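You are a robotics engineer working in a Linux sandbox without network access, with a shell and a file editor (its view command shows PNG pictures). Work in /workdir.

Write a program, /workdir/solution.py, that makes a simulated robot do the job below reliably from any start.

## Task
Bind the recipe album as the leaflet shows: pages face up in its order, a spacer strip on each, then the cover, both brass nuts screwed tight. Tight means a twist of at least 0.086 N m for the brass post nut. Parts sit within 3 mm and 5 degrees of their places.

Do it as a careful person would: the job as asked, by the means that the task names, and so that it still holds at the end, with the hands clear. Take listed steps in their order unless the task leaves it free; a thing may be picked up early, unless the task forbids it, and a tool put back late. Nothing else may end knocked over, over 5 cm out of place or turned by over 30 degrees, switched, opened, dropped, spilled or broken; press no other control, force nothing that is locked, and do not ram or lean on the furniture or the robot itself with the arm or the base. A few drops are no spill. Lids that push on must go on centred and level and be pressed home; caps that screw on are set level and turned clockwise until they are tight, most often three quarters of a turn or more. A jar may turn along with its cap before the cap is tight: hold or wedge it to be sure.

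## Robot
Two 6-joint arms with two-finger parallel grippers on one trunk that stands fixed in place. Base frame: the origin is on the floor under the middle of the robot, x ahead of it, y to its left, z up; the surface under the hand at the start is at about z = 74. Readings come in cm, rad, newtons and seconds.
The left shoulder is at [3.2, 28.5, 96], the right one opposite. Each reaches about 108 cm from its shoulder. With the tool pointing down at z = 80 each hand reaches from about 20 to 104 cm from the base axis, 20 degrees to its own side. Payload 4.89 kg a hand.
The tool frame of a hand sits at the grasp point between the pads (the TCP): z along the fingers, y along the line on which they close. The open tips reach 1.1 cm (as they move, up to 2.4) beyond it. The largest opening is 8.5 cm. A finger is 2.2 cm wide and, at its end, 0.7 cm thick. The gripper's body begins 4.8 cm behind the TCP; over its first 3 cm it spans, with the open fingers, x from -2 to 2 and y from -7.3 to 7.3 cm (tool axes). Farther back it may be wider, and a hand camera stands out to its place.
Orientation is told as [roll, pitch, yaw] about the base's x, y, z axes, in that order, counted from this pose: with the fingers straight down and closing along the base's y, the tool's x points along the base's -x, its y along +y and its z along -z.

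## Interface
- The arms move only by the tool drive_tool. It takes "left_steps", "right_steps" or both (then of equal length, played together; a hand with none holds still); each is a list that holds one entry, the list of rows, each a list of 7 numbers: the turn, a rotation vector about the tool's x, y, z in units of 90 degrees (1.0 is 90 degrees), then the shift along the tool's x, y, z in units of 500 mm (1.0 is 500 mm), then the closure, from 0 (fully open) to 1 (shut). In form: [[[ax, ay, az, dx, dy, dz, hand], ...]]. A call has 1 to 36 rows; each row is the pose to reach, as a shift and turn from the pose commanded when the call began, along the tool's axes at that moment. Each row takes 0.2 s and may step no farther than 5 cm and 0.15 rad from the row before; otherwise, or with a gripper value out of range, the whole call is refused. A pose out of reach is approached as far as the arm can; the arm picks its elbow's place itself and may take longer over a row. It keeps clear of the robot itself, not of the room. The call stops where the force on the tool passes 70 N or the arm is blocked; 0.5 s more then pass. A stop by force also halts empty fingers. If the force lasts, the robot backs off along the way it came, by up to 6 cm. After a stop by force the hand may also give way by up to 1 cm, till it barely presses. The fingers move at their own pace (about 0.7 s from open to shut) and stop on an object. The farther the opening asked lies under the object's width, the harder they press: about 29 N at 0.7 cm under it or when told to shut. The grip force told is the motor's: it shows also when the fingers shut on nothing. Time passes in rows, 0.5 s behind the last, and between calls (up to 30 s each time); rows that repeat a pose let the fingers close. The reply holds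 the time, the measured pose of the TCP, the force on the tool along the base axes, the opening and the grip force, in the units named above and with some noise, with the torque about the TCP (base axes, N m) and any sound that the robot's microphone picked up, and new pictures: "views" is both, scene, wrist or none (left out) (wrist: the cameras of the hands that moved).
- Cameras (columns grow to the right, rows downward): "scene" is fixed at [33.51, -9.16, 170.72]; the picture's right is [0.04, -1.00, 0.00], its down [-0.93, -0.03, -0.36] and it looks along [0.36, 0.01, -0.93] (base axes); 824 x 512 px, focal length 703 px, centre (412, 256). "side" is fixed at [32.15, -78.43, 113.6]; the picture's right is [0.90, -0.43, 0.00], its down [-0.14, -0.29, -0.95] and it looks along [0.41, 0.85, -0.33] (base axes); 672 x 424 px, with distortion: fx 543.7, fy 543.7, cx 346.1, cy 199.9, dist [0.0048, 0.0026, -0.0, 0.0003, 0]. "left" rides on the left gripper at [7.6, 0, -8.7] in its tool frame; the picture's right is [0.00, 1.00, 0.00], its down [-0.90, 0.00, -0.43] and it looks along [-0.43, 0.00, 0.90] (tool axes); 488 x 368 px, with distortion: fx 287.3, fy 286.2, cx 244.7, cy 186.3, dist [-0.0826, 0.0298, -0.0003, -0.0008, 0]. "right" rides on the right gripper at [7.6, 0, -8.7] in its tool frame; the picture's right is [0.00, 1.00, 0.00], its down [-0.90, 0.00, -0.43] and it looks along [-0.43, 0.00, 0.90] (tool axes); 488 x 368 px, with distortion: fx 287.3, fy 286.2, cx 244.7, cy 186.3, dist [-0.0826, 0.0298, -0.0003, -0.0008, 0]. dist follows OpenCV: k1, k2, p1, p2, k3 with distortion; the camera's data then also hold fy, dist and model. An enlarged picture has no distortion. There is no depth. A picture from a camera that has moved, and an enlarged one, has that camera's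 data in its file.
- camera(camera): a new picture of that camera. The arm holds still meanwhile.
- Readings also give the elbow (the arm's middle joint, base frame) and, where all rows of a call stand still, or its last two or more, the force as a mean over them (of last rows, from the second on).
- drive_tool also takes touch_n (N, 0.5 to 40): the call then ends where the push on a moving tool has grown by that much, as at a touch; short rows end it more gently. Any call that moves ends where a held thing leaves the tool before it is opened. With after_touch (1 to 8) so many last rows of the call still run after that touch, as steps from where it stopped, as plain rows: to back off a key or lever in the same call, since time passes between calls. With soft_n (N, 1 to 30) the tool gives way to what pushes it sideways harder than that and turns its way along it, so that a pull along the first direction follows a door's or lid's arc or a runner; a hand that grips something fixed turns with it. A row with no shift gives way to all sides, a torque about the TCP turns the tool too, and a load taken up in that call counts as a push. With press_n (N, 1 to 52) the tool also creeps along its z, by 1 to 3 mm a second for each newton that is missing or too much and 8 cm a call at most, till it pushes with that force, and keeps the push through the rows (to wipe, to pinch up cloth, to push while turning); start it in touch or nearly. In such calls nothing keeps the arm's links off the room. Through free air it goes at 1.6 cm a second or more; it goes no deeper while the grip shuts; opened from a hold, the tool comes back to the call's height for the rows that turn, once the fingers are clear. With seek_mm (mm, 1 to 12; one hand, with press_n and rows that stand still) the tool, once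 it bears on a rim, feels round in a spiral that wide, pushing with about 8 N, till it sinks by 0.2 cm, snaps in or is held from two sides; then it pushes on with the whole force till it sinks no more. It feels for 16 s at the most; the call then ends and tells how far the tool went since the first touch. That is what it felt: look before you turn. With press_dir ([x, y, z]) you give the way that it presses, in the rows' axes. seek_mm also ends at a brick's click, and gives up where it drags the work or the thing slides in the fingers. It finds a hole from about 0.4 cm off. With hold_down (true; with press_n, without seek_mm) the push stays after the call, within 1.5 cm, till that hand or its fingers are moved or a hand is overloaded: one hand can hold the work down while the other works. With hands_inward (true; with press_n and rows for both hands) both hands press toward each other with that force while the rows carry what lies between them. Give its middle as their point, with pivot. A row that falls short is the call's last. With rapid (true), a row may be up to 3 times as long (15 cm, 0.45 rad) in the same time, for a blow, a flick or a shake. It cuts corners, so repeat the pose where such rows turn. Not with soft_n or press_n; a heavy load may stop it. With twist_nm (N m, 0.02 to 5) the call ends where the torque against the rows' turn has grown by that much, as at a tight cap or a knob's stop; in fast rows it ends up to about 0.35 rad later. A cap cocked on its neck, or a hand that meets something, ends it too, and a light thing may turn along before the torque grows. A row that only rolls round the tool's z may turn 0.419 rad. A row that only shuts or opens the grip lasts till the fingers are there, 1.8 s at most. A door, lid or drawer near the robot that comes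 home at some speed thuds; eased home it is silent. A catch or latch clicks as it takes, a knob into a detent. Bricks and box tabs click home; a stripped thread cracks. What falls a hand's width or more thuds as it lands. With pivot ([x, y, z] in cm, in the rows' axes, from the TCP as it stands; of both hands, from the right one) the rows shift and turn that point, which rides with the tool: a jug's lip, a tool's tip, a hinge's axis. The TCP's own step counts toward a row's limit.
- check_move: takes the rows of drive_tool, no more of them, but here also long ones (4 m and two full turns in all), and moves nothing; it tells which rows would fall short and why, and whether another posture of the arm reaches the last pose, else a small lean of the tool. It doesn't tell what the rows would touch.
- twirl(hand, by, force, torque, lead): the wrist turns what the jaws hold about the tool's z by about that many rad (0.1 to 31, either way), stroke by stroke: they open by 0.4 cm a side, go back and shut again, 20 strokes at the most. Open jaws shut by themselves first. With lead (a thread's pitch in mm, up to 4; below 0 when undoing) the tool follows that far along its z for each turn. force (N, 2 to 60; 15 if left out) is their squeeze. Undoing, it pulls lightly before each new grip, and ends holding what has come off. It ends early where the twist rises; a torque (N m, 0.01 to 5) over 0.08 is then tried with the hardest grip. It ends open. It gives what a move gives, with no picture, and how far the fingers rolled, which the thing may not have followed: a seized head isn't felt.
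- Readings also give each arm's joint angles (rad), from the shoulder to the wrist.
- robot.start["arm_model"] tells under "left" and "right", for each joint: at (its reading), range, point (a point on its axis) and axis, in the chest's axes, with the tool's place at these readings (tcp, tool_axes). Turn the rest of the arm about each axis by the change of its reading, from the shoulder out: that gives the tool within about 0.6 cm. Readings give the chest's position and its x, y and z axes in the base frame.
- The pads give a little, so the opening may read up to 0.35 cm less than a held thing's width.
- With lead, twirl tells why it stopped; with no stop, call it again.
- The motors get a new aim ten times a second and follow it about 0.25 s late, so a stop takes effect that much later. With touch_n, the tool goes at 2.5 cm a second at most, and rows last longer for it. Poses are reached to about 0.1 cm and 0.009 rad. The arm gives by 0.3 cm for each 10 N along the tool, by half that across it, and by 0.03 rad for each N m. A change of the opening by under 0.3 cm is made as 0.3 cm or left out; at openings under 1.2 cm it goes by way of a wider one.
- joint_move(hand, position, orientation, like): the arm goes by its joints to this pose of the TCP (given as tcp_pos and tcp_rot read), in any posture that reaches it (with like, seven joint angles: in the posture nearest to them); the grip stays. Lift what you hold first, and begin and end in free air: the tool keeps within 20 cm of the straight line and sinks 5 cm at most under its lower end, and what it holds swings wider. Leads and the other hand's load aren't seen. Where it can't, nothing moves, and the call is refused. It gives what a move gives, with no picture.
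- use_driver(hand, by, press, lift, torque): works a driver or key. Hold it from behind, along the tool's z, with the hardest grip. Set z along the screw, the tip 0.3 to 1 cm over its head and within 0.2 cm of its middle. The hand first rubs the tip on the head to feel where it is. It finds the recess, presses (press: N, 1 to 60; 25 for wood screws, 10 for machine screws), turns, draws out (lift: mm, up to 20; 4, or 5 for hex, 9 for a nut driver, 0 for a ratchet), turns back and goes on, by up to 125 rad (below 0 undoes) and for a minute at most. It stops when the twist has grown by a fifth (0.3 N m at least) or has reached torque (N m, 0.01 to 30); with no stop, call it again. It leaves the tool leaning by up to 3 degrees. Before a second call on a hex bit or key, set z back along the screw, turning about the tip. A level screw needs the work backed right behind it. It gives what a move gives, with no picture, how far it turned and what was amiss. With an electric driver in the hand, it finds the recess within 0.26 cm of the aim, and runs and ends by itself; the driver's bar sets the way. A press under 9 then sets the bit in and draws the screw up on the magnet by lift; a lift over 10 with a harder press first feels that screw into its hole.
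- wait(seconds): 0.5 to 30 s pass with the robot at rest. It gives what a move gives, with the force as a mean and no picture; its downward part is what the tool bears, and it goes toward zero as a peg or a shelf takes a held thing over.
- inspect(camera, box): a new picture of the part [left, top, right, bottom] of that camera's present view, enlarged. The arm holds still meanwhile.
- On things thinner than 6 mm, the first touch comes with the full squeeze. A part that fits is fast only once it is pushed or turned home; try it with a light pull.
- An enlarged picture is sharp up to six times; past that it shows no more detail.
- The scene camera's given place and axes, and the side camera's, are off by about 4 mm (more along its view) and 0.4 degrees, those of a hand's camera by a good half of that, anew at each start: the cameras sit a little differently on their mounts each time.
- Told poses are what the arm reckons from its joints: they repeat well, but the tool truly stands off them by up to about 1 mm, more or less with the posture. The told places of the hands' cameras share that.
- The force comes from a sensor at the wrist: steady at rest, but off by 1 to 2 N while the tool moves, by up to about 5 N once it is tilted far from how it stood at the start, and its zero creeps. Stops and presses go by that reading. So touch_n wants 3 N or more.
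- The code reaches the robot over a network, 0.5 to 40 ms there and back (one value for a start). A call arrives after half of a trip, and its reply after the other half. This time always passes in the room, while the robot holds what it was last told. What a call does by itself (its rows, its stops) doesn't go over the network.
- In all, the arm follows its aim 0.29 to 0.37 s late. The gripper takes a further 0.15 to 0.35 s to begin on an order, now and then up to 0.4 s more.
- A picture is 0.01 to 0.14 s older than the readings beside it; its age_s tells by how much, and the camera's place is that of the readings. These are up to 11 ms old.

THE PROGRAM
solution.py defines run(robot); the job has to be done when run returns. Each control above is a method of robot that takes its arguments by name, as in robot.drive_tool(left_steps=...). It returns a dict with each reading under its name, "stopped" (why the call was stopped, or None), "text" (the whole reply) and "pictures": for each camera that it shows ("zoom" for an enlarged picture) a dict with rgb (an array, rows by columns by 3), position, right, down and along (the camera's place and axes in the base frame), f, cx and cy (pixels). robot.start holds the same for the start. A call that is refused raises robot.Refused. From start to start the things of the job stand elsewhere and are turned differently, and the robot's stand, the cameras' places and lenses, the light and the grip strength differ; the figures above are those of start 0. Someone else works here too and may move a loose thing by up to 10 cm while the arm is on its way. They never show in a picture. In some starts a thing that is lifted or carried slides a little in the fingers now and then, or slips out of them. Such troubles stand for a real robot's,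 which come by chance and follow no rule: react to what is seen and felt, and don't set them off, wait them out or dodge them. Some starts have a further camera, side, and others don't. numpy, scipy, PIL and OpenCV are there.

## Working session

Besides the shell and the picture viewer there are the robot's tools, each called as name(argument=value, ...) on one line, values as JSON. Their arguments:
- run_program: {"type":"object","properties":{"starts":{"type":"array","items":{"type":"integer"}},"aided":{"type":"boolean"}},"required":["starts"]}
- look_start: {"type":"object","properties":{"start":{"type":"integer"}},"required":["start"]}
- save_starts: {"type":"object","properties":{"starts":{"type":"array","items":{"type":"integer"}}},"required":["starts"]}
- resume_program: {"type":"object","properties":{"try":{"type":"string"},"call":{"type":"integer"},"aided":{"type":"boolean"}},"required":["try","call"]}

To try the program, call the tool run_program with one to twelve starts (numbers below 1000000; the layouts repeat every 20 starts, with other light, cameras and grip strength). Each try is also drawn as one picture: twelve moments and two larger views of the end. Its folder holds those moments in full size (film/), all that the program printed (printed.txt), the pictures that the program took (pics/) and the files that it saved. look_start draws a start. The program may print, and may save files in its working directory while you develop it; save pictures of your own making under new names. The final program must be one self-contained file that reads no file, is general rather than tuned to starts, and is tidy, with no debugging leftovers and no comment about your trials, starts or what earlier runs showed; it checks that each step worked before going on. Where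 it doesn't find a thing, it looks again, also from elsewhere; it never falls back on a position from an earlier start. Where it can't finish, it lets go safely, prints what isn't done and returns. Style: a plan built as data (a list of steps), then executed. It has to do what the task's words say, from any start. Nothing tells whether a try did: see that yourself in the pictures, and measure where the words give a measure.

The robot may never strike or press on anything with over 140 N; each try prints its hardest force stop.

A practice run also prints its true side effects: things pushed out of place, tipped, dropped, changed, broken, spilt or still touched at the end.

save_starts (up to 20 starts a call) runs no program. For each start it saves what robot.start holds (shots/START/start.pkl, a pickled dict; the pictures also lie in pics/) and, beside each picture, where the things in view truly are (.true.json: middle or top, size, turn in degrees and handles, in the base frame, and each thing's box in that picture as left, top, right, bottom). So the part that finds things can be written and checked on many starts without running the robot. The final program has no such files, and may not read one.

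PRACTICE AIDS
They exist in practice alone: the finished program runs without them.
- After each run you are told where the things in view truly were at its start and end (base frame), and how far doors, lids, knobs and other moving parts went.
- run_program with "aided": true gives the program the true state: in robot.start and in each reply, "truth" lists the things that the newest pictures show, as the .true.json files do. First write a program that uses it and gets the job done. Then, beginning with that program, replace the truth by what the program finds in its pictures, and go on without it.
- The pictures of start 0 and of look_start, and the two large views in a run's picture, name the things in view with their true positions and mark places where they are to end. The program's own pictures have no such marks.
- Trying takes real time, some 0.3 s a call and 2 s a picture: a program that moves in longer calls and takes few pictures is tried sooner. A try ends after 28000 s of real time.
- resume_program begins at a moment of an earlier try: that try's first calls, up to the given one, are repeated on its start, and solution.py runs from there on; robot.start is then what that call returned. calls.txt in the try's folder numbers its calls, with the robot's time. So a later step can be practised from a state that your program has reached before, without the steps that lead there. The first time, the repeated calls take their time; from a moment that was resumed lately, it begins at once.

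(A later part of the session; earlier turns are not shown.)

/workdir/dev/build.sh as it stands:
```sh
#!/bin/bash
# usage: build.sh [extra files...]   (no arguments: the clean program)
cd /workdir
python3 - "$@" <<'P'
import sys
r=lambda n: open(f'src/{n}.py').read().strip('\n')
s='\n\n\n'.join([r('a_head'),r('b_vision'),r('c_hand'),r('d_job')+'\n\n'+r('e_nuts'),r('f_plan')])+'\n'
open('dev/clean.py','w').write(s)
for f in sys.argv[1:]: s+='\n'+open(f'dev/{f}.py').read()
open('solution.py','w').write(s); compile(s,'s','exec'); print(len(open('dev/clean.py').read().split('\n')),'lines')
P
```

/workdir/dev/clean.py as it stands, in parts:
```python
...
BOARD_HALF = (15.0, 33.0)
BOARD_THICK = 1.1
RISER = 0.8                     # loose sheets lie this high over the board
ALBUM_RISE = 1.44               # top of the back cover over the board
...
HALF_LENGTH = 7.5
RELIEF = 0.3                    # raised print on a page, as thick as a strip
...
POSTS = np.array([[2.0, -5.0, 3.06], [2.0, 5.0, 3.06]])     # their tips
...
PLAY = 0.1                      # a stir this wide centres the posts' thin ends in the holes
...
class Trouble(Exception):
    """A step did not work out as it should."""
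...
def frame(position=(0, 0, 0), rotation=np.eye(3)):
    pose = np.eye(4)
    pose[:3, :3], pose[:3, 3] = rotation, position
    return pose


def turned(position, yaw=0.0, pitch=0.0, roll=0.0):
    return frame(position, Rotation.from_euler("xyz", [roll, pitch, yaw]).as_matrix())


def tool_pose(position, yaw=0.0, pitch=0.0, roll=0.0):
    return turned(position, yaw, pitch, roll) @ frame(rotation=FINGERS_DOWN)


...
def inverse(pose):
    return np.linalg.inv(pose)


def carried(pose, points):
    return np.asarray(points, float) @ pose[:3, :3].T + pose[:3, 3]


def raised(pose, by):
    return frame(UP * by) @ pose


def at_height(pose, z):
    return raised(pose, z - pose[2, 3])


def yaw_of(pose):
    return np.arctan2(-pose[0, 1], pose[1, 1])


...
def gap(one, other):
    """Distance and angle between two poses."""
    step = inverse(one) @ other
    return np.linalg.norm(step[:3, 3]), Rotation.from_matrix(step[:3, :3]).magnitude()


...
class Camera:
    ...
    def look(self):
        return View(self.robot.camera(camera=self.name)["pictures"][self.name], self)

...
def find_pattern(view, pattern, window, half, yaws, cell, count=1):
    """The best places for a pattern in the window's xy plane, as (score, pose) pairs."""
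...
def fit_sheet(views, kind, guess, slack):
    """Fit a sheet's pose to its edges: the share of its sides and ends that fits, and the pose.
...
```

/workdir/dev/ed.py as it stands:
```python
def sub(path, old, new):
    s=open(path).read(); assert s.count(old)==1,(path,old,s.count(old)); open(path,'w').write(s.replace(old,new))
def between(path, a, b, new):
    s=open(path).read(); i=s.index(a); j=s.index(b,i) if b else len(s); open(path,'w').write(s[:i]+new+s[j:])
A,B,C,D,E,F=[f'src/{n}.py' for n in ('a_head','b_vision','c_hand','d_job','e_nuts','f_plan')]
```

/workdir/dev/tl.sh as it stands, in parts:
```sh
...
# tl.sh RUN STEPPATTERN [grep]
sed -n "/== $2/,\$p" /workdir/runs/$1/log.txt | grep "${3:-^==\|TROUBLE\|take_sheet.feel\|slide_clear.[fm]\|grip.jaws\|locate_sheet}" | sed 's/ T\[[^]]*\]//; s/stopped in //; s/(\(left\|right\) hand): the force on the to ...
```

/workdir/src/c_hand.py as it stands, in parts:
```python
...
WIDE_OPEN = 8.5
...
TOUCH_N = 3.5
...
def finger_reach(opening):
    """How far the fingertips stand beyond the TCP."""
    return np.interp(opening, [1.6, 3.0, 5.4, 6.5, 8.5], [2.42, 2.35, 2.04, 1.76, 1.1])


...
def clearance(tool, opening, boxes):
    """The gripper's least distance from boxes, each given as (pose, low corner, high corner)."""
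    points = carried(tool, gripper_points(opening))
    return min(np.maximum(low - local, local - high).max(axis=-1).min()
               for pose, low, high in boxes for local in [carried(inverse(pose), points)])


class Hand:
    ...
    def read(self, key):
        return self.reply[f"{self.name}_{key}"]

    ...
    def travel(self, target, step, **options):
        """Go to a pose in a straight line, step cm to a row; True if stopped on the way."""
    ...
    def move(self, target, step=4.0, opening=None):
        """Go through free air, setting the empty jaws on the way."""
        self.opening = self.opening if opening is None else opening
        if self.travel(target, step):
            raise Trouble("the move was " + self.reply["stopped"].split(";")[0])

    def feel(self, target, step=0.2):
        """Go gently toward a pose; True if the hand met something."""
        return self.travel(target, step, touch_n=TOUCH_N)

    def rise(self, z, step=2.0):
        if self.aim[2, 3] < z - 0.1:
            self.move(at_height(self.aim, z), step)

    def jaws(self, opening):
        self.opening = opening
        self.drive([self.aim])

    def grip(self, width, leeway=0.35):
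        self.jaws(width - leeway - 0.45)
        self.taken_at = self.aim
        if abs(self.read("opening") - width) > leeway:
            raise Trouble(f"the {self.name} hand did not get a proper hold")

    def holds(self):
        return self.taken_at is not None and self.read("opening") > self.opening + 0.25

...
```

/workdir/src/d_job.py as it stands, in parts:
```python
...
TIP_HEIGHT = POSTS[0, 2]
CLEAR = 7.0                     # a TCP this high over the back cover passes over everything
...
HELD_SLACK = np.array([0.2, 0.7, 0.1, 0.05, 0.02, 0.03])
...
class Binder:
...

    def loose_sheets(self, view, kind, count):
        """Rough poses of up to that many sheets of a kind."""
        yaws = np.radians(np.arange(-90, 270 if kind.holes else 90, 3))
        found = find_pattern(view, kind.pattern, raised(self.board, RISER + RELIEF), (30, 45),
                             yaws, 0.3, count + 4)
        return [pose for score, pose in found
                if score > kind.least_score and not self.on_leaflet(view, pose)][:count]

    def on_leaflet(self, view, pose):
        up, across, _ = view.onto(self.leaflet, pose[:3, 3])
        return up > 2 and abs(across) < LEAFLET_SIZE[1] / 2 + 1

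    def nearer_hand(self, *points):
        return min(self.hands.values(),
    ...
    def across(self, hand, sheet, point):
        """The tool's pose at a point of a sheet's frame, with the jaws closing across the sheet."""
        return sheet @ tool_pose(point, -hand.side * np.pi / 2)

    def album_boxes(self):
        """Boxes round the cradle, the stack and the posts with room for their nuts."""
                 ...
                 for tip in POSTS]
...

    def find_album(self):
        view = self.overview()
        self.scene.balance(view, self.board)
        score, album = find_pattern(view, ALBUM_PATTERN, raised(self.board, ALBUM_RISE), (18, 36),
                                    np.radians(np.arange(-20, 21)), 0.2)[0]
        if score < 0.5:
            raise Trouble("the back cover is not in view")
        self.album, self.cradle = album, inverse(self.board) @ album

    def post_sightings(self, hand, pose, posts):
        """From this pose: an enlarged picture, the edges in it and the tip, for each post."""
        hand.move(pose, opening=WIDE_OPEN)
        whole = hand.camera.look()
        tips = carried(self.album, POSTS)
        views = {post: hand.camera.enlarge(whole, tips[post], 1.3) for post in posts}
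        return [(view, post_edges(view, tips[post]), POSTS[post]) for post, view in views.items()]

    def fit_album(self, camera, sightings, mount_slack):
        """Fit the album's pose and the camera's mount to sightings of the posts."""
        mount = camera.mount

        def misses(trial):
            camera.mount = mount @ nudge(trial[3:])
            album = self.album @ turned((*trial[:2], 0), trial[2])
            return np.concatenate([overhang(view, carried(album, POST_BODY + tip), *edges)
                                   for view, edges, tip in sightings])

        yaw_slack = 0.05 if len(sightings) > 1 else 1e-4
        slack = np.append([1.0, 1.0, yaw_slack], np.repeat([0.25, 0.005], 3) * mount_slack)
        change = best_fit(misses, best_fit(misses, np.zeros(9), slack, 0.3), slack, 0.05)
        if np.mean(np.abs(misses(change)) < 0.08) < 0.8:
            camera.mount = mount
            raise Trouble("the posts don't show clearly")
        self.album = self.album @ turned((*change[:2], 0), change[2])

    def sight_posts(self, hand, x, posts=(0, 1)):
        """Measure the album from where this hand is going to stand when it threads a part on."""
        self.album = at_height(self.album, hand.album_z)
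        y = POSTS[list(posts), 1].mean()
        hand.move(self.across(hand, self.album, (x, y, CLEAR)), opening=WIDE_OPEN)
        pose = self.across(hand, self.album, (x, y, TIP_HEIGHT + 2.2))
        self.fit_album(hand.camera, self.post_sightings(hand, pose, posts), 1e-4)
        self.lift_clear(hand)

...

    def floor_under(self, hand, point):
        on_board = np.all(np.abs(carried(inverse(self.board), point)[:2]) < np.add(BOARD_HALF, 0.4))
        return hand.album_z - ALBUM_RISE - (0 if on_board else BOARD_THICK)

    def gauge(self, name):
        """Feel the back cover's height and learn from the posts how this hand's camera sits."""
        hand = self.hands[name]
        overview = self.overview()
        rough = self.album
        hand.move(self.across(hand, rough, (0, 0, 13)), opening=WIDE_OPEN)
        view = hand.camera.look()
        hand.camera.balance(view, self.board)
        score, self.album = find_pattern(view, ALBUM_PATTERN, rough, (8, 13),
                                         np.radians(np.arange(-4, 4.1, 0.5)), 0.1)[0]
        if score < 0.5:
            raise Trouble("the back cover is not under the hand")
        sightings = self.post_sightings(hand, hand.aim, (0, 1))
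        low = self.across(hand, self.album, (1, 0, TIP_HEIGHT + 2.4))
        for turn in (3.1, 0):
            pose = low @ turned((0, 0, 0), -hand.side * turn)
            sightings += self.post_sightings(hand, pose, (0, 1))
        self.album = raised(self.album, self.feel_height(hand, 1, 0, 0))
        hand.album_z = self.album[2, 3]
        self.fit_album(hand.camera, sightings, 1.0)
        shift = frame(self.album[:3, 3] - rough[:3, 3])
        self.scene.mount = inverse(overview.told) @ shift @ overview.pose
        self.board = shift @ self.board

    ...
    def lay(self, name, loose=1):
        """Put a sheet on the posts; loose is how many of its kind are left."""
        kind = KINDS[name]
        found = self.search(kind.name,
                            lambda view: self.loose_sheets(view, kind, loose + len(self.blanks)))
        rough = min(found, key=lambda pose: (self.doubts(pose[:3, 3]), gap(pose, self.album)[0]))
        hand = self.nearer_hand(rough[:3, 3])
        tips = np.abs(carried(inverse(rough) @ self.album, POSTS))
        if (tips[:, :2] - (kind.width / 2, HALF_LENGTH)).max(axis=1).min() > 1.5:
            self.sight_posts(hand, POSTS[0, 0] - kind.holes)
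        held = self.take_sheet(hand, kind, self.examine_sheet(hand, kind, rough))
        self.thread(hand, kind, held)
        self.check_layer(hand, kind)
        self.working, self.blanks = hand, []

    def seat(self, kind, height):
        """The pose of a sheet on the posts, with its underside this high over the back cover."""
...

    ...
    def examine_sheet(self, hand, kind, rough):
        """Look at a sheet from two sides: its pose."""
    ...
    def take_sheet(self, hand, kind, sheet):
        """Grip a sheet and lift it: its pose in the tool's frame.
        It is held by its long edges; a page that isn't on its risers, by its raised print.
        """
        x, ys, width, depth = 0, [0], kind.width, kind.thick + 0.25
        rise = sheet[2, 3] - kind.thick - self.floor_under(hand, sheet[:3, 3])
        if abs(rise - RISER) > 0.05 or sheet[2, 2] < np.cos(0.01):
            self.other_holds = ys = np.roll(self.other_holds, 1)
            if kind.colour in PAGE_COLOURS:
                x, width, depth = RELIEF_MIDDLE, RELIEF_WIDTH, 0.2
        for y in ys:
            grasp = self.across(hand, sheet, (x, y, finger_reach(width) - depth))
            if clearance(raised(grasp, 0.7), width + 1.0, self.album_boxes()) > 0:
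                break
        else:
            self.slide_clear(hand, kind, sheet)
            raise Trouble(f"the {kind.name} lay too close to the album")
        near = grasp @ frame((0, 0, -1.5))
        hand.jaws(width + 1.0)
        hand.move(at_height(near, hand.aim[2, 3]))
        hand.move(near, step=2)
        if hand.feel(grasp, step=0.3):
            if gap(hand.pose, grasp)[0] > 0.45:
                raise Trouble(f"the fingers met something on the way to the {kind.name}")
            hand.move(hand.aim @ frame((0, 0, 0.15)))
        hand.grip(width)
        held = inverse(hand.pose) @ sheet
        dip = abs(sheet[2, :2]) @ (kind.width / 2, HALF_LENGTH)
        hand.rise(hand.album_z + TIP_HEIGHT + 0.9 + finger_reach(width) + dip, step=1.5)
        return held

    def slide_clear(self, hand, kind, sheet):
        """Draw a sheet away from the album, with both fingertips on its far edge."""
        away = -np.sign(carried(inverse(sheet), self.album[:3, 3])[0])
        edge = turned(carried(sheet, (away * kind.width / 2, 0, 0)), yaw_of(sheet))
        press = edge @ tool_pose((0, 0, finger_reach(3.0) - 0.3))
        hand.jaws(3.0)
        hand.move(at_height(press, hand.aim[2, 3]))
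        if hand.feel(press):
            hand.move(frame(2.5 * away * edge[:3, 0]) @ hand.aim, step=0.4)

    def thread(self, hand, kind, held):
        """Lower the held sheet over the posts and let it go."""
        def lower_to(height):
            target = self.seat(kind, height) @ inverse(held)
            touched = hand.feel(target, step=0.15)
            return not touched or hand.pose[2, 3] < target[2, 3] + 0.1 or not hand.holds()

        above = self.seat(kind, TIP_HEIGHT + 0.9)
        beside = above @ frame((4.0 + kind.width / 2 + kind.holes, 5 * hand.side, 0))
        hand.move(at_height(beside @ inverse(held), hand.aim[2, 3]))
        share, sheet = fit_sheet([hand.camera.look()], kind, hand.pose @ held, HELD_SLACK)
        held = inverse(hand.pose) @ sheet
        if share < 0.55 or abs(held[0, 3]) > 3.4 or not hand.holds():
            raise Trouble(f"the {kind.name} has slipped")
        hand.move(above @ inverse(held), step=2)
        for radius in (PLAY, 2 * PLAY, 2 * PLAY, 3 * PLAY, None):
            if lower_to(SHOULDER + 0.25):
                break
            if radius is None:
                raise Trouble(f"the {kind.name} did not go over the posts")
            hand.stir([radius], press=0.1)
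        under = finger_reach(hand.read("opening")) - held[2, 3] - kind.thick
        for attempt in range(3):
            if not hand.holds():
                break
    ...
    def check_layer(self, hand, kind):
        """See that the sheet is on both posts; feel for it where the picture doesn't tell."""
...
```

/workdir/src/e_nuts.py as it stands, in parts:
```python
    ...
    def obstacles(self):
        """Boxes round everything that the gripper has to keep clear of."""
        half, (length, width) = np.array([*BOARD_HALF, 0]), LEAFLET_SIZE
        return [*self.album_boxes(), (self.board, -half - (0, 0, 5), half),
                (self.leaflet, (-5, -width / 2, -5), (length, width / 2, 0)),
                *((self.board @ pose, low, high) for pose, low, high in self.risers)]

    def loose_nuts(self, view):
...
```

View /workdir/dev/a1.png

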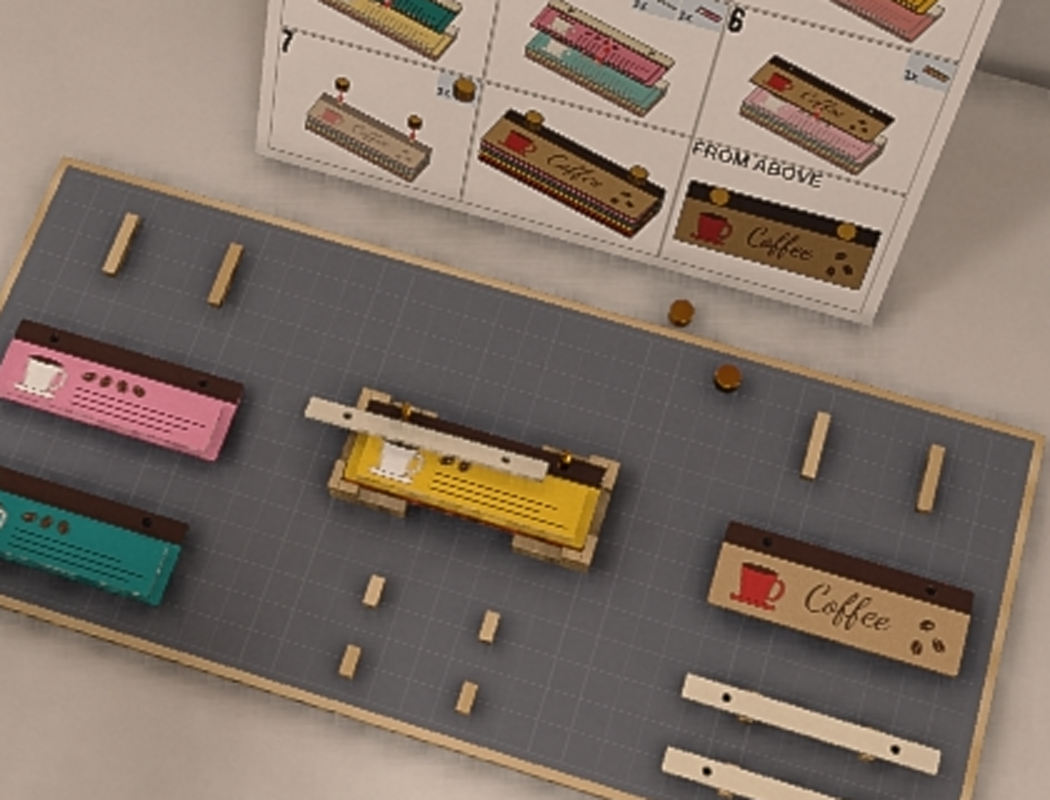

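```bash
cd /workdir && python3 - <<'P'
exec(open('dev/ed.py').read())
between(D,'    def loose_sheets(self','    def on_leaflet','''    def loose_sheets(self, view, kind, count):
        """Rough poses of up to that many sheets of a kind; those on the board count for more."""
        yaws = np.radians(np.arange(-90, 270 if kind.holes else 90, 3))
        found = find_pattern(view, kind.pattern, raised(self.board, RISER + RELIEF), (30, 45),
                             yaws, 0.3, count + 8)
        found.sort(key=lambda find: -find[0] * (1 + self.on_board(find[1][:3, 3])))
        return [pose for score, pose in found
                if score > kind.least_score and not self.on_leaflet(view, pose)][:count]

    def on_board(self, point):
        return np.all(np.abs(carried(inverse(self.board), point)[:2]) < np.add(BOARD_HALF, 0.4))

''')
between(D,'    def floor_under(self','    def gauge','''    def floor_under(self, hand, point):
        return hand.album_z - ALBUM_RISE - (0 if self.on_board(point) else BOARD_THICK)

''')
sub(D,'''    def find_album(self):''','''    def riser_boxes(self):
        return [(self.board @ pose, low, high) for pose, low, high in self.risers]

    def find_album(self):''')
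sub(E,'''        return [*self.album_boxes(), (self.board, -half - (0, 0, 5), half),
                (self.leaflet, (-5, -width / 2, -5), (length, width / 2, 0)),
                *((self.board @ pose, low, high) for pose, low, high in self.risers)]
''','''        return [*self.album_boxes(), *self.riser_boxes(), (self.board, -half - (0, 0, 5), half),
                (self.leaflet, (-5, -width / 2, -5), (length, width / 2, 0))]
''')
between(D,'    def post_sightings(self','        whole = hand','''    def post_sightings(self, hand, posts=(0, 1)):
        """For each post an enlarged picture, the edges in it and its tip."""
''')
sub(D,'''        hand.move(self.across(hand, self.album, (x, y, CLEAR)), opening=WIDE_OPEN)
        pose = self.across(hand, self.album, (x, y, TIP_HEIGHT + 2.2))
        self.fit_album(hand.camera, self.post_sightings(hand, pose, posts), 1e-4)
''','''        for height in (CLEAR, TIP_HEIGHT + 2.2):
            hand.move(self.across(hand, self.album, (x, y, height)), opening=WIDE_OPEN)
        self.fit_album(hand.camera, self.post_sightings(hand, posts))
''')
sub(D,"def fit_album(self, camera, sightings, mount_slack):","def fit_album(self, camera, sightings, mount_slack=1e-4):")
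sub(D,'''        sightings = self.post_sightings(hand, hand.aim, (0, 1))
''','''        sightings = self.post_sightings(hand)
''')
sub(D,'''            pose = low @ turned((0, 0, 0), -hand.side * turn)
            sightings += self.post_sightings(hand, pose, (0, 1))
''','''            hand.move(low @ turned((0, 0, 0), -hand.side * turn))
            sightings += self.post_sightings(hand)
''')
sub(D,"self.fit_album(hand.camera, sightings, 1.0)","self.fit_album(hand.camera, sightings, mount_slack=1.0)")
between(D,"        if (tips[:, :2] - (kind.width / 2, HALF_LENGTH))","        self.check_layer(hand, kind)",'''        hidden = (tips[:, :2] - (kind.width / 2, HALF_LENGTH)).max(axis=1).min() < 1.5
        if not hidden:
            self.sight_posts(hand, POSTS[0, 0] - kind.holes)
        held = self.take_sheet(hand, kind, self.examine_sheet(hand, kind, rough))
        held = self.examine_hold(hand, kind, held)
        if hidden:
            self.fit_album(hand.camera, self.post_sightings(hand, [int(hand.side > 0)]))
        self.thread(hand, kind, held)
''')
between(D,'        for y in ys:','        held = inverse(hand.pose) @ sheet','''        for y in ys:
            grasp = self.across(hand, sheet, (x, y, finger_reach(width) - depth))
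            if (clearance(raised(grasp, 0.7), width + 1.0, self.album_boxes()) > 0
                    and hand.approach(grasp, width + 1.0)):
                break
        else:
            self.slide_clear(hand, kind, sheet)
            raise Trouble(f"there was no room for the fingers beside the {kind.name}")
        hand.grip(width)
''')
between(D,'    def slide_clear(self','        for radius in (PLAY, 2 * PLAY, 2 * PLAY','''    def slide_clear(self, hand, kind, sheet):
        """Draw a sheet toward its freer side, with both fingertips on that edge."""
        def room(way):
            beside = self.across(hand, sheet, (way * kind.width / 2, 0, finger_reach(0)))
            return clearance(beside, 0, self.album_boxes() + self.riser_boxes())

        way = max((-1, 1), key=room)
        edge = turned(carried(sheet, (way * kind.width / 2, 0, 0)), yaw_of(sheet))
        press = edge @ tool_pose((0, 0, finger_reach(3.0) - 0.3))
        hand.jaws(3.0)
        hand.move(at_height(press, hand.aim[2, 3]))
        if hand.feel(press):
            hand.move(raised(hand.aim, -0.15))
            hand.travel(frame(2.2 * way * edge[:3, 0]) @ hand.aim, 0.3, touch_n=2 * TOUCH_N)

    def examine_hold(self, hand, kind, held):
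        """Look at the held sheet over the free lane behind the album: how the hand holds it."""
        lane = frame((4.0 + kind.width / 2 + kind.holes, 5 * hand.side, 0))
        hand.move(at_height(self.seat(kind, 0) @ lane @ inverse(held), hand.aim[2, 3]))
        share, sheet = fit_sheet([hand.camera.look()], kind, hand.pose @ held, HELD_SLACK)
        held = inverse(hand.pose) @ sheet
        if share < 0.55 or abs(held[0, 3]) > 3.4 or not hand.holds():
            raise Trouble(f"the {kind.name} has slipped")
        return held

    def thread(self, hand, kind, held):
        """Lower the held sheet over the posts and let it go."""
        def lower_to(height):
            target = self.seat(kind, height) @ inverse(held)
            touched = hand.feel(target, step=0.15)
            return not touched or hand.pose[2, 3] < target[2, 3] + 0.1 or not hand.holds()

        hand.move(self.seat(kind, TIP_HEIGHT + 0.9) @ inverse(held), step=2)
''')
sub(C,'''    def grip(self, width, leeway=0.35):''','''    def approach(self, grasp, opening):
        """Come down to a grasp; go back up and return False if something is in the way."""
        near, height = grasp @ frame((0, 0, -1.5)), self.aim[2, 3]
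        self.jaws(opening)
        self.move(at_height(near, height))
        self.move(near, step=2)
        if self.feel(grasp, step=0.3):
            if gap(self.pose, grasp)[0] > 0.45:
                self.rise(height)
                return False
            self.move(self.aim @ frame((0, 0, 0.15)))
        return True

    def grip(self, width, leeway=0.45):''')
P
dev/build.sh rec; for s in 10 12 14 9; do grep -B12 -h "TROUBLE the \(left\|right\|move\|red\)" runs/023_start$s/log.txt | grep "locate_sheet\|take_sheet.feel\|grip.jaws\|TROUBLE\|STOP" | sed 's/ T\[[^]]*\]//; s/stopped in //; s/(\(left\|right\) hand): the force on the tool changed.*/touch/; s/, /,/g; s/ clock.*//' | cut -c1-150 | head -14; echo; done | head -42
```

```text
1344 lines
    > locate_sheet [ 77.85 -10.36  76.14] r[-7.4  0.2  1.2]
  #220 340.8 r take_sheet.feel p[77.04,-7.76,78.05] r[0.005,0.128,1.587] F[0.0,-0.6,3.1] op 4.27 
  #221 342.3 r grip.jaws p[77.08,-7.72,78.68] r[-0.007,0.129,1.585] F[-2.0,-1.7,14.9] op 2.83 
!! TROUBLE the right hand did not get a proper hold
    > locate_sheet [65.65  3.62 76.94] r[  6.8 -24.5 -11.4]
  #316 481.8 l take_sheet.feel p[65.12,5.78,79.28] r[0.416,0.15,-1.739] F[0.3,-0.5,-0.8] op 2.48 STOP row 6 touch
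  #318 484.6 l grip.jaws p[65.04,5.75,79.49] r[0.417,0.148,-1.732] F[-6.0,-0.1,7.9] op 0.32 
!! TROUBLE the left hand did not get a proper hold
    > locate_sheet [75.93  9.84 75.84] r[ -0.2 -13.    1.1]
  #517 780.6 l take_sheet.feel p[74.58,12.28,77.88] r[0.23,-0.005,-1.547] F[0.3,-0.8,0.2] op 4.3 STOP row 6 touch
  #519 783.9 l grip.jaws p[74.59,12.27,78.0] r[0.225,-0.007,-1.546] F[-1.5,-1.5,5.7] op 3.33 
  #520 785.6 l rise.move p[74.58,12.28,83.35] r[0.229,-0.006,-1.546] F[0.8,-0.7,-1.8] op 2.2 STOP row 5 (left hand): the held thing left the tool; the
!! TROUBLE the move was row 5 (left hand): the held thing left the tool

    > locate_sheet None
!! TROUBLE the red page is not where it was
    > locate_sheet [74.69 21.21 76.11] r[0.  0.2 0. ]
  #447 680.0 l take_sheet.feel p[74.67,21.26,77.69] r[-0.002,0.002,-1.569] F[0.5,0.1,0.6] op 6.4 
  #448 681.7 l grip.jaws p[74.76,21.23,78.27] r[-0.002,0.002,-1.569] F[0.2,0.1,0.8] op 4.56 STOP row 1 (left hand): the held thing left the tool; the 
!! TROUBLE the left hand did not get a proper hold
    > locate_sheet [ 65.94 -17.44  76.14] r[-5.4  0.2  0. ]
  #523 787.6 r take_sheet.feel p[65.94,-17.2,78.04] r[0.005,0.094,1.573] F[0.4,-0.2,-0.9] op 2.43 STOP row 6 touch
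  #525 790.0 r grip.jaws p[65.86,-17.21,77.93] r[0.007,0.094,1.572] F[-1.7,1.0,0.7] op 1.79 
!! TROUBLE the right hand did not get a proper hold

    > locate_sheet [77.82 14.28 75.67] r[ 3.3  0.  -0.8]
  #88 127.6 l take_sheet.feel p[77.06,14.24,77.96] r[0.004,0.054,-1.581] F[-0.7,-0.5,1.2] op 4.28 STOP row 6 touch
  #90 130.5 l grip.jaws p[77.07,14.17,78.12] r[0.003,0.056,-1.581] F[-2.7,1.0,6.9] op 3.28 
  #92 133.2 l thread.move p[77.08,6.06,83.21] r[0.004,-0.001,-1.562] F[0.0,-0.2,0.2] op 2.44 STOP row 4 (left hand): the held thing left the tool; the
!! TROUBLE the move was row 4 (left hand): the held thing left the tool

    > locate_sheet [ 72.64 -15.97  75.86] r[-4.6 -0.   1. ]
  #227 332.4 r take_sheet.feel p[71.84,-15.81,78.09] r[-0.004,0.078,1.588] F[-1.1,-0.6,2.6] op 4.33 
  #228 334.5 r grip.jaws p[71.85,-15.77,78.23] r[-0.002,0.078,1.588] F[-0.3,1.5,6.0] op 3.27 
  #230 337.4 r thread.move p[71.75,-4.34,83.28] r[-0.003,0.002,1.567] F[-0.3,-0.6,-0.2] op 2.51 STOP row 4 (right hand): the held thing left the tool;
!! TROUBLE the move was row 4 (right hand): the held thing left the tool
    > locate_sheet [65.71 12.79 78.13] r[-14.8   9.8  -6.8]
  #361 529.0 l take_sheet.feel p[65.34,13.45,80.31] r[-0.16,-0.267,-1.672] F[0.0,-1.0,-0.5] op 4.33 
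  #362 530.3 l grip.jaws p[65.3,13.36,80.37] r[-0.16,-0.267,-1.672] F[1.0,-1.0,0.2] op 3.65 
!! TROUBLE the left hand did not get a proper hold
    > locate_sheet [65.83 12.8  78.08] r[-15.    9.7  -6.5]
  #374 548.6 l take_sheet.feel p[65.66,15.76,79.56] r[-0.154,-0.271,-1.667] F[0.7,-0.4,-1.2] op 4.33 
```

run_program(starts=[4,7,11,18,35,37,39,23,33,29], aided=true)

```text
start 4: the program ran to its end; ended at 905 s after 526 calls; force stops 0; side effects: none; picture: runs/024_start4/film.png
truly, at the start (base frame, cm): red recipe page middle [72.7, 24.0, 76.1], turned -90.0 degrees; spacer strip middle [55.5, 1.0, 76.0], turned -90.0 degrees; yellow recipe page middle [72.7, -22.0, 76.1], turned -90.0 degrees; spacer strip middle [51.0, 1.0, 76.0], turned -90.0 degrees; teal recipe page middle [53.3, 24.0, 76.1], turned -90.0 degrees; spacer strip middle [55.5, -22.0, 76.0], turned -90.0 degrees; pink recipe page middle [63.0, 24.0, 76.1], turned -90.0 degrees; spacer strip middle [51.0, -22.0, 76.0], turned -90.0 degrees; album title cover middle [63.5, -22.0, 76.0], turned -90.0 degrees; brass post nut middle [63.1, -9.4, 75.6], turned 180.0 degrees; brass post nut middle [79.7, 9.2, 74.8], turned 93.0 degrees; album back cover middle [64.0, 1.0, 77.9], turned -90.0 degrees; grey project board middle [63.0, 1.0, 75.5], turned -90.0 degrees; album leaflet middle [92.2, 0.3, 87.3], turned -90.0 degrees
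truly, at the end (base frame, cm): red recipe page middle [64.0, 1.0, 76.8], turned -89.0 degrees; spacer strip middle [66.0, 1.1, 76.9], turned -89.0 degrees; yellow recipe page middle [64.0, 1.0, 77.3], turned -89.0 degrees; spacer strip middle [66.0, 1.0, 77.4], turned -90.0 degrees; teal recipe page middle [64.0, 1.0, 77.8], turned -89.0 degrees; spacer strip middle [66.1, 1.0, 77.9], turned -89.0 degrees; pink recipe page middle [64.0, 1.1, 78.3], turned -89.0 degrees; spacer strip middle [66.0, 1.0, 78.4], turned -89.0 degrees; album title cover middle [64.0, 1.0, 78.7], turned -89.0 degrees; brass post nut middle [66.1, -4.0, 79.3], turned -176.0 degrees; brass post nut middle [66.0, 6.0, 79.3], turned 88.0 degrees
Trying to screw a nut onto the left post: the move was stopped in row 22 (left hand): the held thing left the tool.
The album is bound: red, yellow, teal, pink, the cover, both nuts tight.
clock 904.8 real 1460 calls 527

start 7: the program ran to its end; ended at 839 s after 491 calls; force stops 0; side effects: none; picture: runs/024_start7/film.png
truly, at the start (base frame, cm): red recipe page middle [72.7, 24.0, 76.1], turned -90.0 degrees; spacer strip middle [55.5, 1.0, 76.0], turned -90.0 degrees; yellow recipe page middle [72.7, -22.0, 76.1], turned -90.0 degrees; spacer strip middle [51.0, 1.0, 76.0], turned -90.0 degrees; teal recipe page middle [53.3, 24.0, 76.1], turned -90.0 degrees; spacer strip middle [55.5, -22.0, 76.0], turned -90.0 degrees; pink recipe page middle [63.0, 24.0, 76.1], turned -90.0 degrees; spacer strip middle [51.0, -22.0, 76.0], turned -90.0 degrees; album title cover middle [63.5, -22.0, 76.0], turned -90.0 degrees; brass post nut middle [60.5, 14.2, 75.6], turned -87.0 degrees; brass post nut middle [75.5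, 3.3, 75.6], turned -14.0 degrees; album back cover middle [64.0, 1.0, 77.9], turned -90.0 degrees; grey project board middle [63.0, 1.0, 75.5], turned -90.0 degrees; album leaflet middle [91.6, -9.5, 87.3], turned -90.0 degrees
truly, at the end (base frame, cm): red recipe page middle [64.0, 0.8, 76.8], turned -91.0 degrees; spacer strip middle [66.0, 0.8, 76.9], turned -91.0 degrees; yellow recipe page middle [64.0, 0.9, 77.3], turned -91.0 degrees; spacer strip middle [66.1, 0.7, 77.4], turned -91.0 degrees; teal recipe page middle [64.0, 0.8, 77.8], turned -91.0 degrees; spacer strip middle [66.1, 0.8, 77.9], turned -91.0 degrees; pink recipe page middle [64.1, 0.8, 78.3], turned -91.0 degrees; spacer strip middle [66.1, 0.8, 78.4], turned -91.0 degrees; album title cover middle [64.1, 0.9, 78.6], turned -91.0 degrees; brass post nut middle [66.0, -4.2, 79.3], turned 161.0 degrees; brass post nut middle [66.1, 5.8, 79.3], turned -119.0 degrees
The album is bound: red, yellow, teal, pink, the cover, both nuts tight.
clock 839.3 real 1476 calls 492

start 11: the program ran to its end; ended at 899 s after 524 calls; force stops 0; side effects: none; picture: runs/024_start11/film.png
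truly, at the start (base frame, cm): red recipe page middle [72.7, 24.0, 76.1], turned -90.0 degrees; spacer strip middle [55.5, 1.0, 76.0], turned -90.0 degrees; yellow recipe page middle [72.7, -22.0, 76.1], turned -90.0 degrees; spacer strip middle [51.0, 1.0, 76.0], turned -90.0 degrees; teal recipe page middle [53.3, 24.0, 76.1], turned -90.0 degrees; spacer strip middle [55.5, -22.0, 76.0], turned -90.0 degrees; pink recipe page middle [63.0, 24.0, 76.1], turned -90.0 degrees; spacer strip middle [51.0, -22.0, 76.0], turned -90.0 degrees; album title cover middle [63.5, -22.0, 76.0], turned -90.0 degrees; brass post nut middle [79.2, 17.6, 74.5], turned -30.0 degrees; brass post nut middle [65.1, -9.6, 75.6], turned -135.0 degrees; album back cover middle [64.0, 1.0, 77.9], turned -90.0 degrees; grey project board middle [63.0, 1.0, 75.5], turned -90.0 degrees; album leaflet middle [92.0, 1.0, 87.3], turned -90.0 degrees
truly, at the end (base frame, cm): red recipe page middle [64.0, 0.9, 76.8], turned -91.0 degrees; spacer strip middle [66.0, 0.9, 76.9], turned -90.0 degrees; yellow recipe page middle [63.9, 0.9, 77.3], turned -91.0 degrees; spacer strip middle [66.0, 0.9, 77.4], turned -90.0 degrees; teal recipe page middle [64.0, 0.9, 77.8], turned -91.0 degrees; spacer strip middle [65.9, 0.9, 77.9], turned -90.0 degrees; pink recipe page middle [64.0, 0.9, 78.3], turned -90.0 degrees; spacer strip middle [66.0, 1.0, 78.4], turned -90.0 degrees; album title cover middle [64.0, 0.9, 78.6], turned -91.0 degrees; brass post nut middle [66.0, 5.9, 79.3], turned -142.0 degrees; brass post nut middle [65.9, -4.1, 79.3], turned 3.0 degrees
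Trying to lay the yellow page: the move was stopped in row 6 (right hand): the held thing left the tool.
Trying to lay the pink page: the move was stopped in row 5 (left hand): the held thing left the tool.
The album is bound: red, yellow, teal, pink, the cover, both nuts tight.
clock 898.6 real 1466 calls 525

start 18: the program ran to its end; ended at 1074 s after 611 calls; force stops 0; side effects: none; picture: runs/024_start18/film.png
truly, at the start (base frame, cm): red recipe page middle [82.7, 19.0, 76.1], turned -90.0 degrees; spacer strip middle [65.5, -4.0, 76.0], turned -90.0 degrees; yellow recipe page middle [82.7, -27.0, 76.1], turned -90.0 degrees; spacer strip middle [61.0, -4.0, 76.0], turned -90.0 degrees; teal recipe page middle [63.3, 19.0, 76.1], turned -90.0 degrees; spacer strip middle [65.5, -27.0, 76.0], turned -90.0 degrees; pink recipe page middle [73.0, 19.0, 76.1], turned -90.0 degrees; spacer strip middle [61.0, -27.0, 76.0], turned -90.0 degrees; album title cover middle [73.5, -27.0, 76.0], turned -90.0 degrees; brass post nut middle [90.9, 12.9, 74.8], turned -10.0 degrees; brass post nut middle [87.8, -9.9, 75.6], turned -172.0 degrees; album back cover middle [74.0, -4.0, 77.9], turned -90.0 degrees; grey project board middle [73.0, -4.0, 75.5], turned -90.0 degrees
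truly, at the end (base frame, cm): red recipe page middle [74.1, -4.1, 76.8], turned -90.0 degrees; spacer strip middle [76.0, -4.1, 76.9], turned -90.0 degrees; yellow recipe page middle [74.1, -4.1, 77.3], turned -89.0 degrees; spacer strip middle [76.1, -4.0, 77.4], turned -89.0 degrees; teal recipe page middle [74.1, -4.1, 77.8], turned -89.0 degrees; spacer strip middle [76.1, -4.0, 77.9], turned -90.0 degrees; pink recipe page middle [74.1, -4.1, 78.3], turned -90.0 degrees; spacer strip middle [76.1, -4.0, 78.4], turned -90.0 degrees; album title cover middle [74.1, -4.0, 78.6], turned -90.0 degrees; brass post nut middle [76.1, 0.9, 79.3], turned 149.0 degrees; brass post nut middle [76.1, -9.1, 79.3], turned -89.0 degrees
Trying to screw a nut onto the left post: the move was stopped in row 10 (left hand): the held thing left the tool.
The album is bound: red, yellow, teal, pink, the cover, both nuts tight.
clock 1074.3 real 1706 calls 612

start 35: the program ran to its end; ended at 1015 s after 580 calls; force stops 0; side effects: none; picture: runs/024_start35/film.png
truly, at the start (base frame, cm): red recipe page middle [72.7, 24.0, 76.1], turned -90.0 degrees; spacer strip middle [55.5, 1.0, 76.0], turned -90.0 degrees; yellow recipe page middle [72.7, -22.0, 76.1], turned -90.0 degrees; spacer strip middle [51.0, 1.0, 76.0], turned -90.0 degrees; teal recipe page middle [53.3, 24.0, 76.1], turned -90.0 degrees; spacer strip middle [55.5, -22.0, 76.0], turned -90.0 degrees; pink recipe page middle [63.0, 24.0, 76.1], turned -90.0 degrees; spacer strip middle [51.0, -22.0, 76.0], turned -90.0 degrees; album title cover middle [63.5, -22.0, 76.0], turned -90.0 degrees; brass post nut middle [79.6, 13.5, 74.8], turned -99.0 degrees; brass post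 nut middle [69.6, 2.8, 75.6], turned -6.0 degrees; album back cover middle [64.0, 1.0, 77.9], turned -90.0 degrees; grey project board middle [63.0, 1.0, 75.5], turned -90.0 degrees
truly, at the end (base frame, cm): red recipe page middle [63.9, 0.9, 76.8], turned -89.0 degrees; spacer strip middle [65.9, 1.0, 76.9], turned -89.0 degrees; yellow recipe page middle [64.0, 1.0, 77.3], turned -89.0 degrees; spacer strip middle [65.9, 0.9, 77.4], turned -89.0 degrees; teal recipe page middle [63.9, 0.9, 77.8], turned -89.0 degrees; spacer strip middle [65.9, 1.0, 77.9], turned -89.0 degrees; pink recipe page middle [63.9, 0.9, 78.3], turned -90.0 degrees; spacer strip middle [65.9, 0.9, 78.4], turned -90.0 degrees; album title cover middle [63.9, 1.0, 78.7], turned -89.0 degrees; brass post nut middle [65.8, 6.0, 79.3], turned 137.0 degrees; brass post nut middle [66.0, -4.0, 79.3], turned -107.0 degrees
The album is bound: red, yellow, teal, pink, the cover, both nuts tight.
clock 1015.0 real 1581 calls 581

start 37: the program ran to its end; ended at 832 s after 489 calls; force stops 0; side effects: none; picture: runs/024_start37/film.png
truly, at the start (base frame, cm): red recipe page middle [77.7, 29.0, 76.1], turned -90.0 degrees; spacer strip middle [60.5, 6.0, 76.0], turned -90.0 degrees; yellow recipe page middle [77.7, -17.0, 76.1], turned -90.0 degrees; spacer strip middle [56.0, 6.0, 76.0], turned -90.0 degrees; teal recipe page middle [58.3, 29.0, 76.1], turned -90.0 degrees; spacer strip middle [60.5, -17.0, 76.0], turned -90.0 degrees; pink recipe page middle [68.0, 29.0, 76.1], turned -90.0 degrees; spacer strip middle [56.0, -17.0, 76.0], turned -90.0 degrees; album title cover middle [68.5, -17.0, 76.0], turned -90.0 degrees; brass post nut middle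 [84.5, -3.2, 74.5], turned -48.0 degrees; brass post nut middle [80.4, -7.1, 75.6], turned -37.0 degrees; album back cover middle [69.0, 6.0, 77.9], turned -90.0 degrees; grey project board middle [68.0, 6.0, 75.5], turned -90.0 degrees
truly, at the end (base frame, cm): red recipe page middle [69.0, 6.1, 76.8], turned -89.0 degrees; spacer strip middle [71.0, 6.1, 76.9], turned -89.0 degrees; yellow recipe page middle [69.0, 6.1, 77.3], turned -89.0 degrees; spacer strip middle [71.0, 6.1, 77.4], turned -89.0 degrees; teal recipe page middle [69.0, 6.1, 77.8], turned -89.0 degrees; spacer strip middle [71.1, 6.2, 77.9], turned -89.0 degrees; pink recipe page middle [69.0, 6.1, 78.3], turned -90.0 degrees; spacer strip middle [71.0, 6.2, 78.4], turned -90.0 degrees; album title cover middle [69.0, 6.1, 78.7], turned -90.0 degrees; brass post nut middle [71.0, 11.1, 79.3], turned 24.0 degrees; brass post nut middle [71.0, 1.1, 79.3], turned 39.0 degrees
The album is bound: red, yellow, teal, pink, the cover, both nuts tight.
clock 831.6 real 1453 calls 490

start 39: the program ran to its end; ended at 1097 s after 610 calls; force stops 0; side effects: none; picture: runs/024_start39/film.png
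truly, at the start (base frame, cm): red recipe page middle [82.7, 34.0, 76.1], turned -90.0 degrees; spacer strip middle [65.5, 11.0, 76.0], turned -90.0 degrees; yellow recipe page middle [82.7, -12.0, 76.1], turned -90.0 degrees; spacer strip middle [61.0, 11.0, 76.0], turned -90.0 degrees; teal recipe page middle [63.3, 34.0, 76.1], turned -90.0 degrees; spacer strip middle [65.5, -12.0, 76.0], turned -90.0 degrees; pink recipe page middle [73.0, 34.0, 76.1], turned -90.0 degrees; spacer strip middle [61.0, -12.0, 76.0], turned -90.0 degrees; album title cover middle [73.5, -12.0, 76.0], turned -90.0 degrees; brass post nut middle [91.8, 30.1, 74.8], turned 48.0 degrees; brass post nut middle [81.5, 1.9, 75.6], turned 150.0 degrees; album back cover middle [74.0, 11.0, 77.9], turned -90.0 degrees; grey project board middle [73.0, 11.0, 75.5], turned -90.0 degrees
truly, at the end (base frame, cm): red recipe page middle [74.2, 10.8, 76.8], turned -91.0 degrees; spacer strip middle [76.2, 10.8, 76.9], turned -91.0 degrees; yellow recipe page middle [74.2, 10.8, 77.3], turned -91.0 degrees; spacer strip middle [76.2, 10.7, 77.4], turned -91.0 degrees; teal recipe page middle [74.3, 10.8, 77.8], turned -91.0 degrees; spacer strip middle [76.3, 10.8, 77.9], turned -91.0 degrees; pink recipe page middle [74.3, 10.8, 78.3], turned -91.0 degrees; spacer strip middle [76.2, 10.8, 78.4], turned -91.0 degrees; album title cover middle [74.3, 10.8, 78.6], turned -91.0 degrees; brass post nut middle [76.3, 15.8, 79.3], turned 26.0 degrees; brass post nut middle [76.1, 5.8, 79.3], turned 44.0 degrees
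Trying to tighten the right nut: the nut is not tight yet.
Trying to screw a nut onto the left post: the left hand did not get a proper hold.
Trying to screw a nut onto the left post: the left hand did not get a proper hold.
Trying to screw a nut onto the left post: the left hand did not get a proper hold.
Trying to screw a nut onto the left post: the left hand did not get a proper hold.
The album is bound: red, yellow, teal, pink, the cover, both nuts tight.
clock 1097.3 real 1804 calls 611

start 23: the program ran to its end; ended at 847 s after 483 calls; force stops 0; side effects: none; picture: runs/024_start23/film.png
truly, at the start (base frame, cm): red recipe page middle [72.7, 24.0, 76.1], turned -90.0 degrees; spacer strip middle [55.5, 1.0, 76.0], turned -90.0 degrees; yellow recipe page middle [72.7, -22.0, 76.1], turned -90.0 degrees; spacer strip middle [51.0, 1.0, 76.0], turned -90.0 degrees; teal recipe page middle [53.3, 24.0, 76.1], turned -90.0 degrees; spacer strip middle [55.5, -22.0, 76.0], turned -90.0 degrees; pink recipe page middle [63.0, 24.0, 76.1], turned -90.0 degrees; spacer strip middle [51.0, -22.0, 76.0], turned -90.0 degrees; album title cover middle [63.5, -22.0, 76.0], turned -90.0 degrees; brass post nut middle [70.0, 10.0, 75.6], turned -175.0 degrees; brass post nut middle [63.4, -12.1, 75.6], turned 66.0 degrees; album back cover middle [64.0, 1.0, 77.9], turned -90.0 degrees; grey project board middle [63.0, 1.0, 75.5], turned -90.0 degrees; album leaflet middle [91.0, 11.1, 87.3], turned -92.0 degrees
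truly, at the end (base frame, cm): red recipe page middle [63.6, 1.4, 76.8], turned -89.0 degrees; spacer strip middle [65.6, 1.4, 76.9], turned -89.0 degrees; yellow recipe page middle [63.5, 1.4, 77.3], turned -89.0 degrees; spacer strip middle [65.6, 1.4, 77.4], turned -89.0 degrees; teal recipe page middle [63.7, 1.3, 77.8], turned -89.0 degrees; spacer strip middle [65.6, 1.4, 77.9], turned -89.0 degrees; pink recipe page middle [63.6, 1.3, 78.3], turned -89.0 degrees; spacer strip middle [65.6, 1.4, 78.4], turned -89.0 degrees; album title cover middle [63.6, 1.3, 78.6], turned -89.0 degrees; brass post nut middle [65.5, 6.4, 79.3], turned 86.0 degrees; brass post nut middle [65.7, -3.6, 79.3], turned 146.0 degrees
The album is bound: red, yellow, teal, pink, the cover, both nuts tight.
clock 847.0 real 1421 calls 484

start 33: the program ran to its end; ended at 819 s after 485 calls; force stops 0; side effects: none; picture: runs/024_start33/film.png
truly, at the start (base frame, cm): red recipe page middle [72.7, 24.0, 76.1], turned -90.0 degrees; spacer strip middle [55.5, 1.0, 76.0], turned -90.0 degrees; yellow recipe page middle [72.7, -22.0, 76.1], turned -90.0 degrees; spacer strip middle [51.0, 1.0, 76.0], turned -90.0 degrees; teal recipe page middle [53.3, 24.0, 76.1], turned -90.0 degrees; spacer strip middle [55.5, -22.0, 76.0], turned -90.0 degrees; pink recipe page middle [63.0, 24.0, 76.1], turned -90.0 degrees; spacer strip middle [51.0, -22.0, 76.0], turned -90.0 degrees; album title cover middle [63.5, -22.0, 76.0], turned -90.0 degrees; brass post nut middle [60.7, 11.3, 75.6], turned -39.0 degrees; brass post nut middle [74.7, -10.3, 75.6], turned 38.0 degrees; album back cover middle [64.0, 1.0, 77.9], turned -90.0 degrees; grey project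 board middle [63.0, 1.0, 75.5], turned -90.0 degrees; album leaflet middle [91.7, 5.6, 87.3], turned -89.0 degrees
truly, at the end (base frame, cm): red recipe page middle [64.0, 0.9, 76.8], turned -90.0 degrees; spacer strip middle [66.0, 0.9, 76.9], turned -90.0 degrees; yellow recipe page middle [64.0, 0.8, 77.3], turned -89.0 degrees; spacer strip middle [66.0, 0.9, 77.4], turned -89.0 degrees; teal recipe page middle [64.1, 0.8, 77.8], turned -90.0 degrees; spacer strip middle [66.0, 0.9, 77.9], turned -90.0 degrees; pink recipe page middle [64.0, 0.9, 78.3], turned -89.0 degrees; spacer strip middle [66.0, 0.9, 78.4], turned -90.0 degrees; album title cover middle [64.1, 0.9, 78.7], turned -90.0 degrees; brass post nut middle [66.1, -4.2, 79.3], turned -65.0 degrees; brass post nut middle [66.0, 5.8, 79.3], turned 113.0 degrees
The album is bound: red, yellow, teal, pink, the cover, both nuts tight.
clock 819.3 real 1376 calls 486

start 29: the program ran to its end; ended at 877 s after 506 calls; force stops 0; side effects: none; picture: runs/024_start29/film.png
truly, at the start (base frame, cm): red recipe page middle [72.7, 24.0, 76.1], turned -90.0 degrees; spacer strip middle [55.5, 1.0, 76.0], turned -90.0 degrees; yellow recipe page middle [72.7, -22.0, 76.1], turned -90.0 degrees; spacer strip middle [51.0, 1.0, 76.0], turned -90.0 degrees; teal recipe page middle [53.3, 24.0, 76.1], turned -90.0 degrees; spacer strip middle [55.5, -22.0, 76.0], turned -90.0 degrees; pink recipe page middle [63.0, 24.0, 76.1], turned -90.0 degrees; spacer strip middle [51.0, -22.0, 76.0], turned -90.0 degrees; album title cover middle [63.5, -22.0, 76.0], turned -90.0 degrees; brass post nut middle [76.6, 11.5, 75.6], turned 89.0 degrees; brass post nut middle [62.4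, 11.8, 75.6], turned 13.0 degrees; album back cover middle [64.0, 1.0, 77.9], turned -90.0 degrees; grey project board middle [63.0, 1.0, 75.5], turned -90.0 degrees
truly, at the end (base frame, cm): red recipe page middle [64.0, 1.1, 76.8], turned -89.0 degrees; spacer strip middle [66.0, 1.2, 76.9], turned -89.0 degrees; yellow recipe page middle [64.1, 1.2, 77.3], turned -89.0 degrees; spacer strip middle [66.1, 1.2, 77.4], turned -89.0 degrees; teal recipe page middle [64.0, 1.1, 77.8], turned -90.0 degrees; spacer strip middle [66.0, 1.2, 77.9], turned -89.0 degrees; pink recipe page middle [64.0, 1.1, 78.3], turned -89.0 degrees; spacer strip middle [66.0, 1.1, 78.4], turned -89.0 degrees; album title cover middle [64.1, 1.2, 78.7], turned -89.0 degrees; brass post nut middle [66.0, 6.2, 79.3], turned -23.0 degrees; brass post nut middle [66.1, -3.8, 79.3], turned -43.0 degrees
The album is bound: red, yellow, teal, pink, the cover, both nuts tight.
clock 876.7 real 1529 calls 507
```

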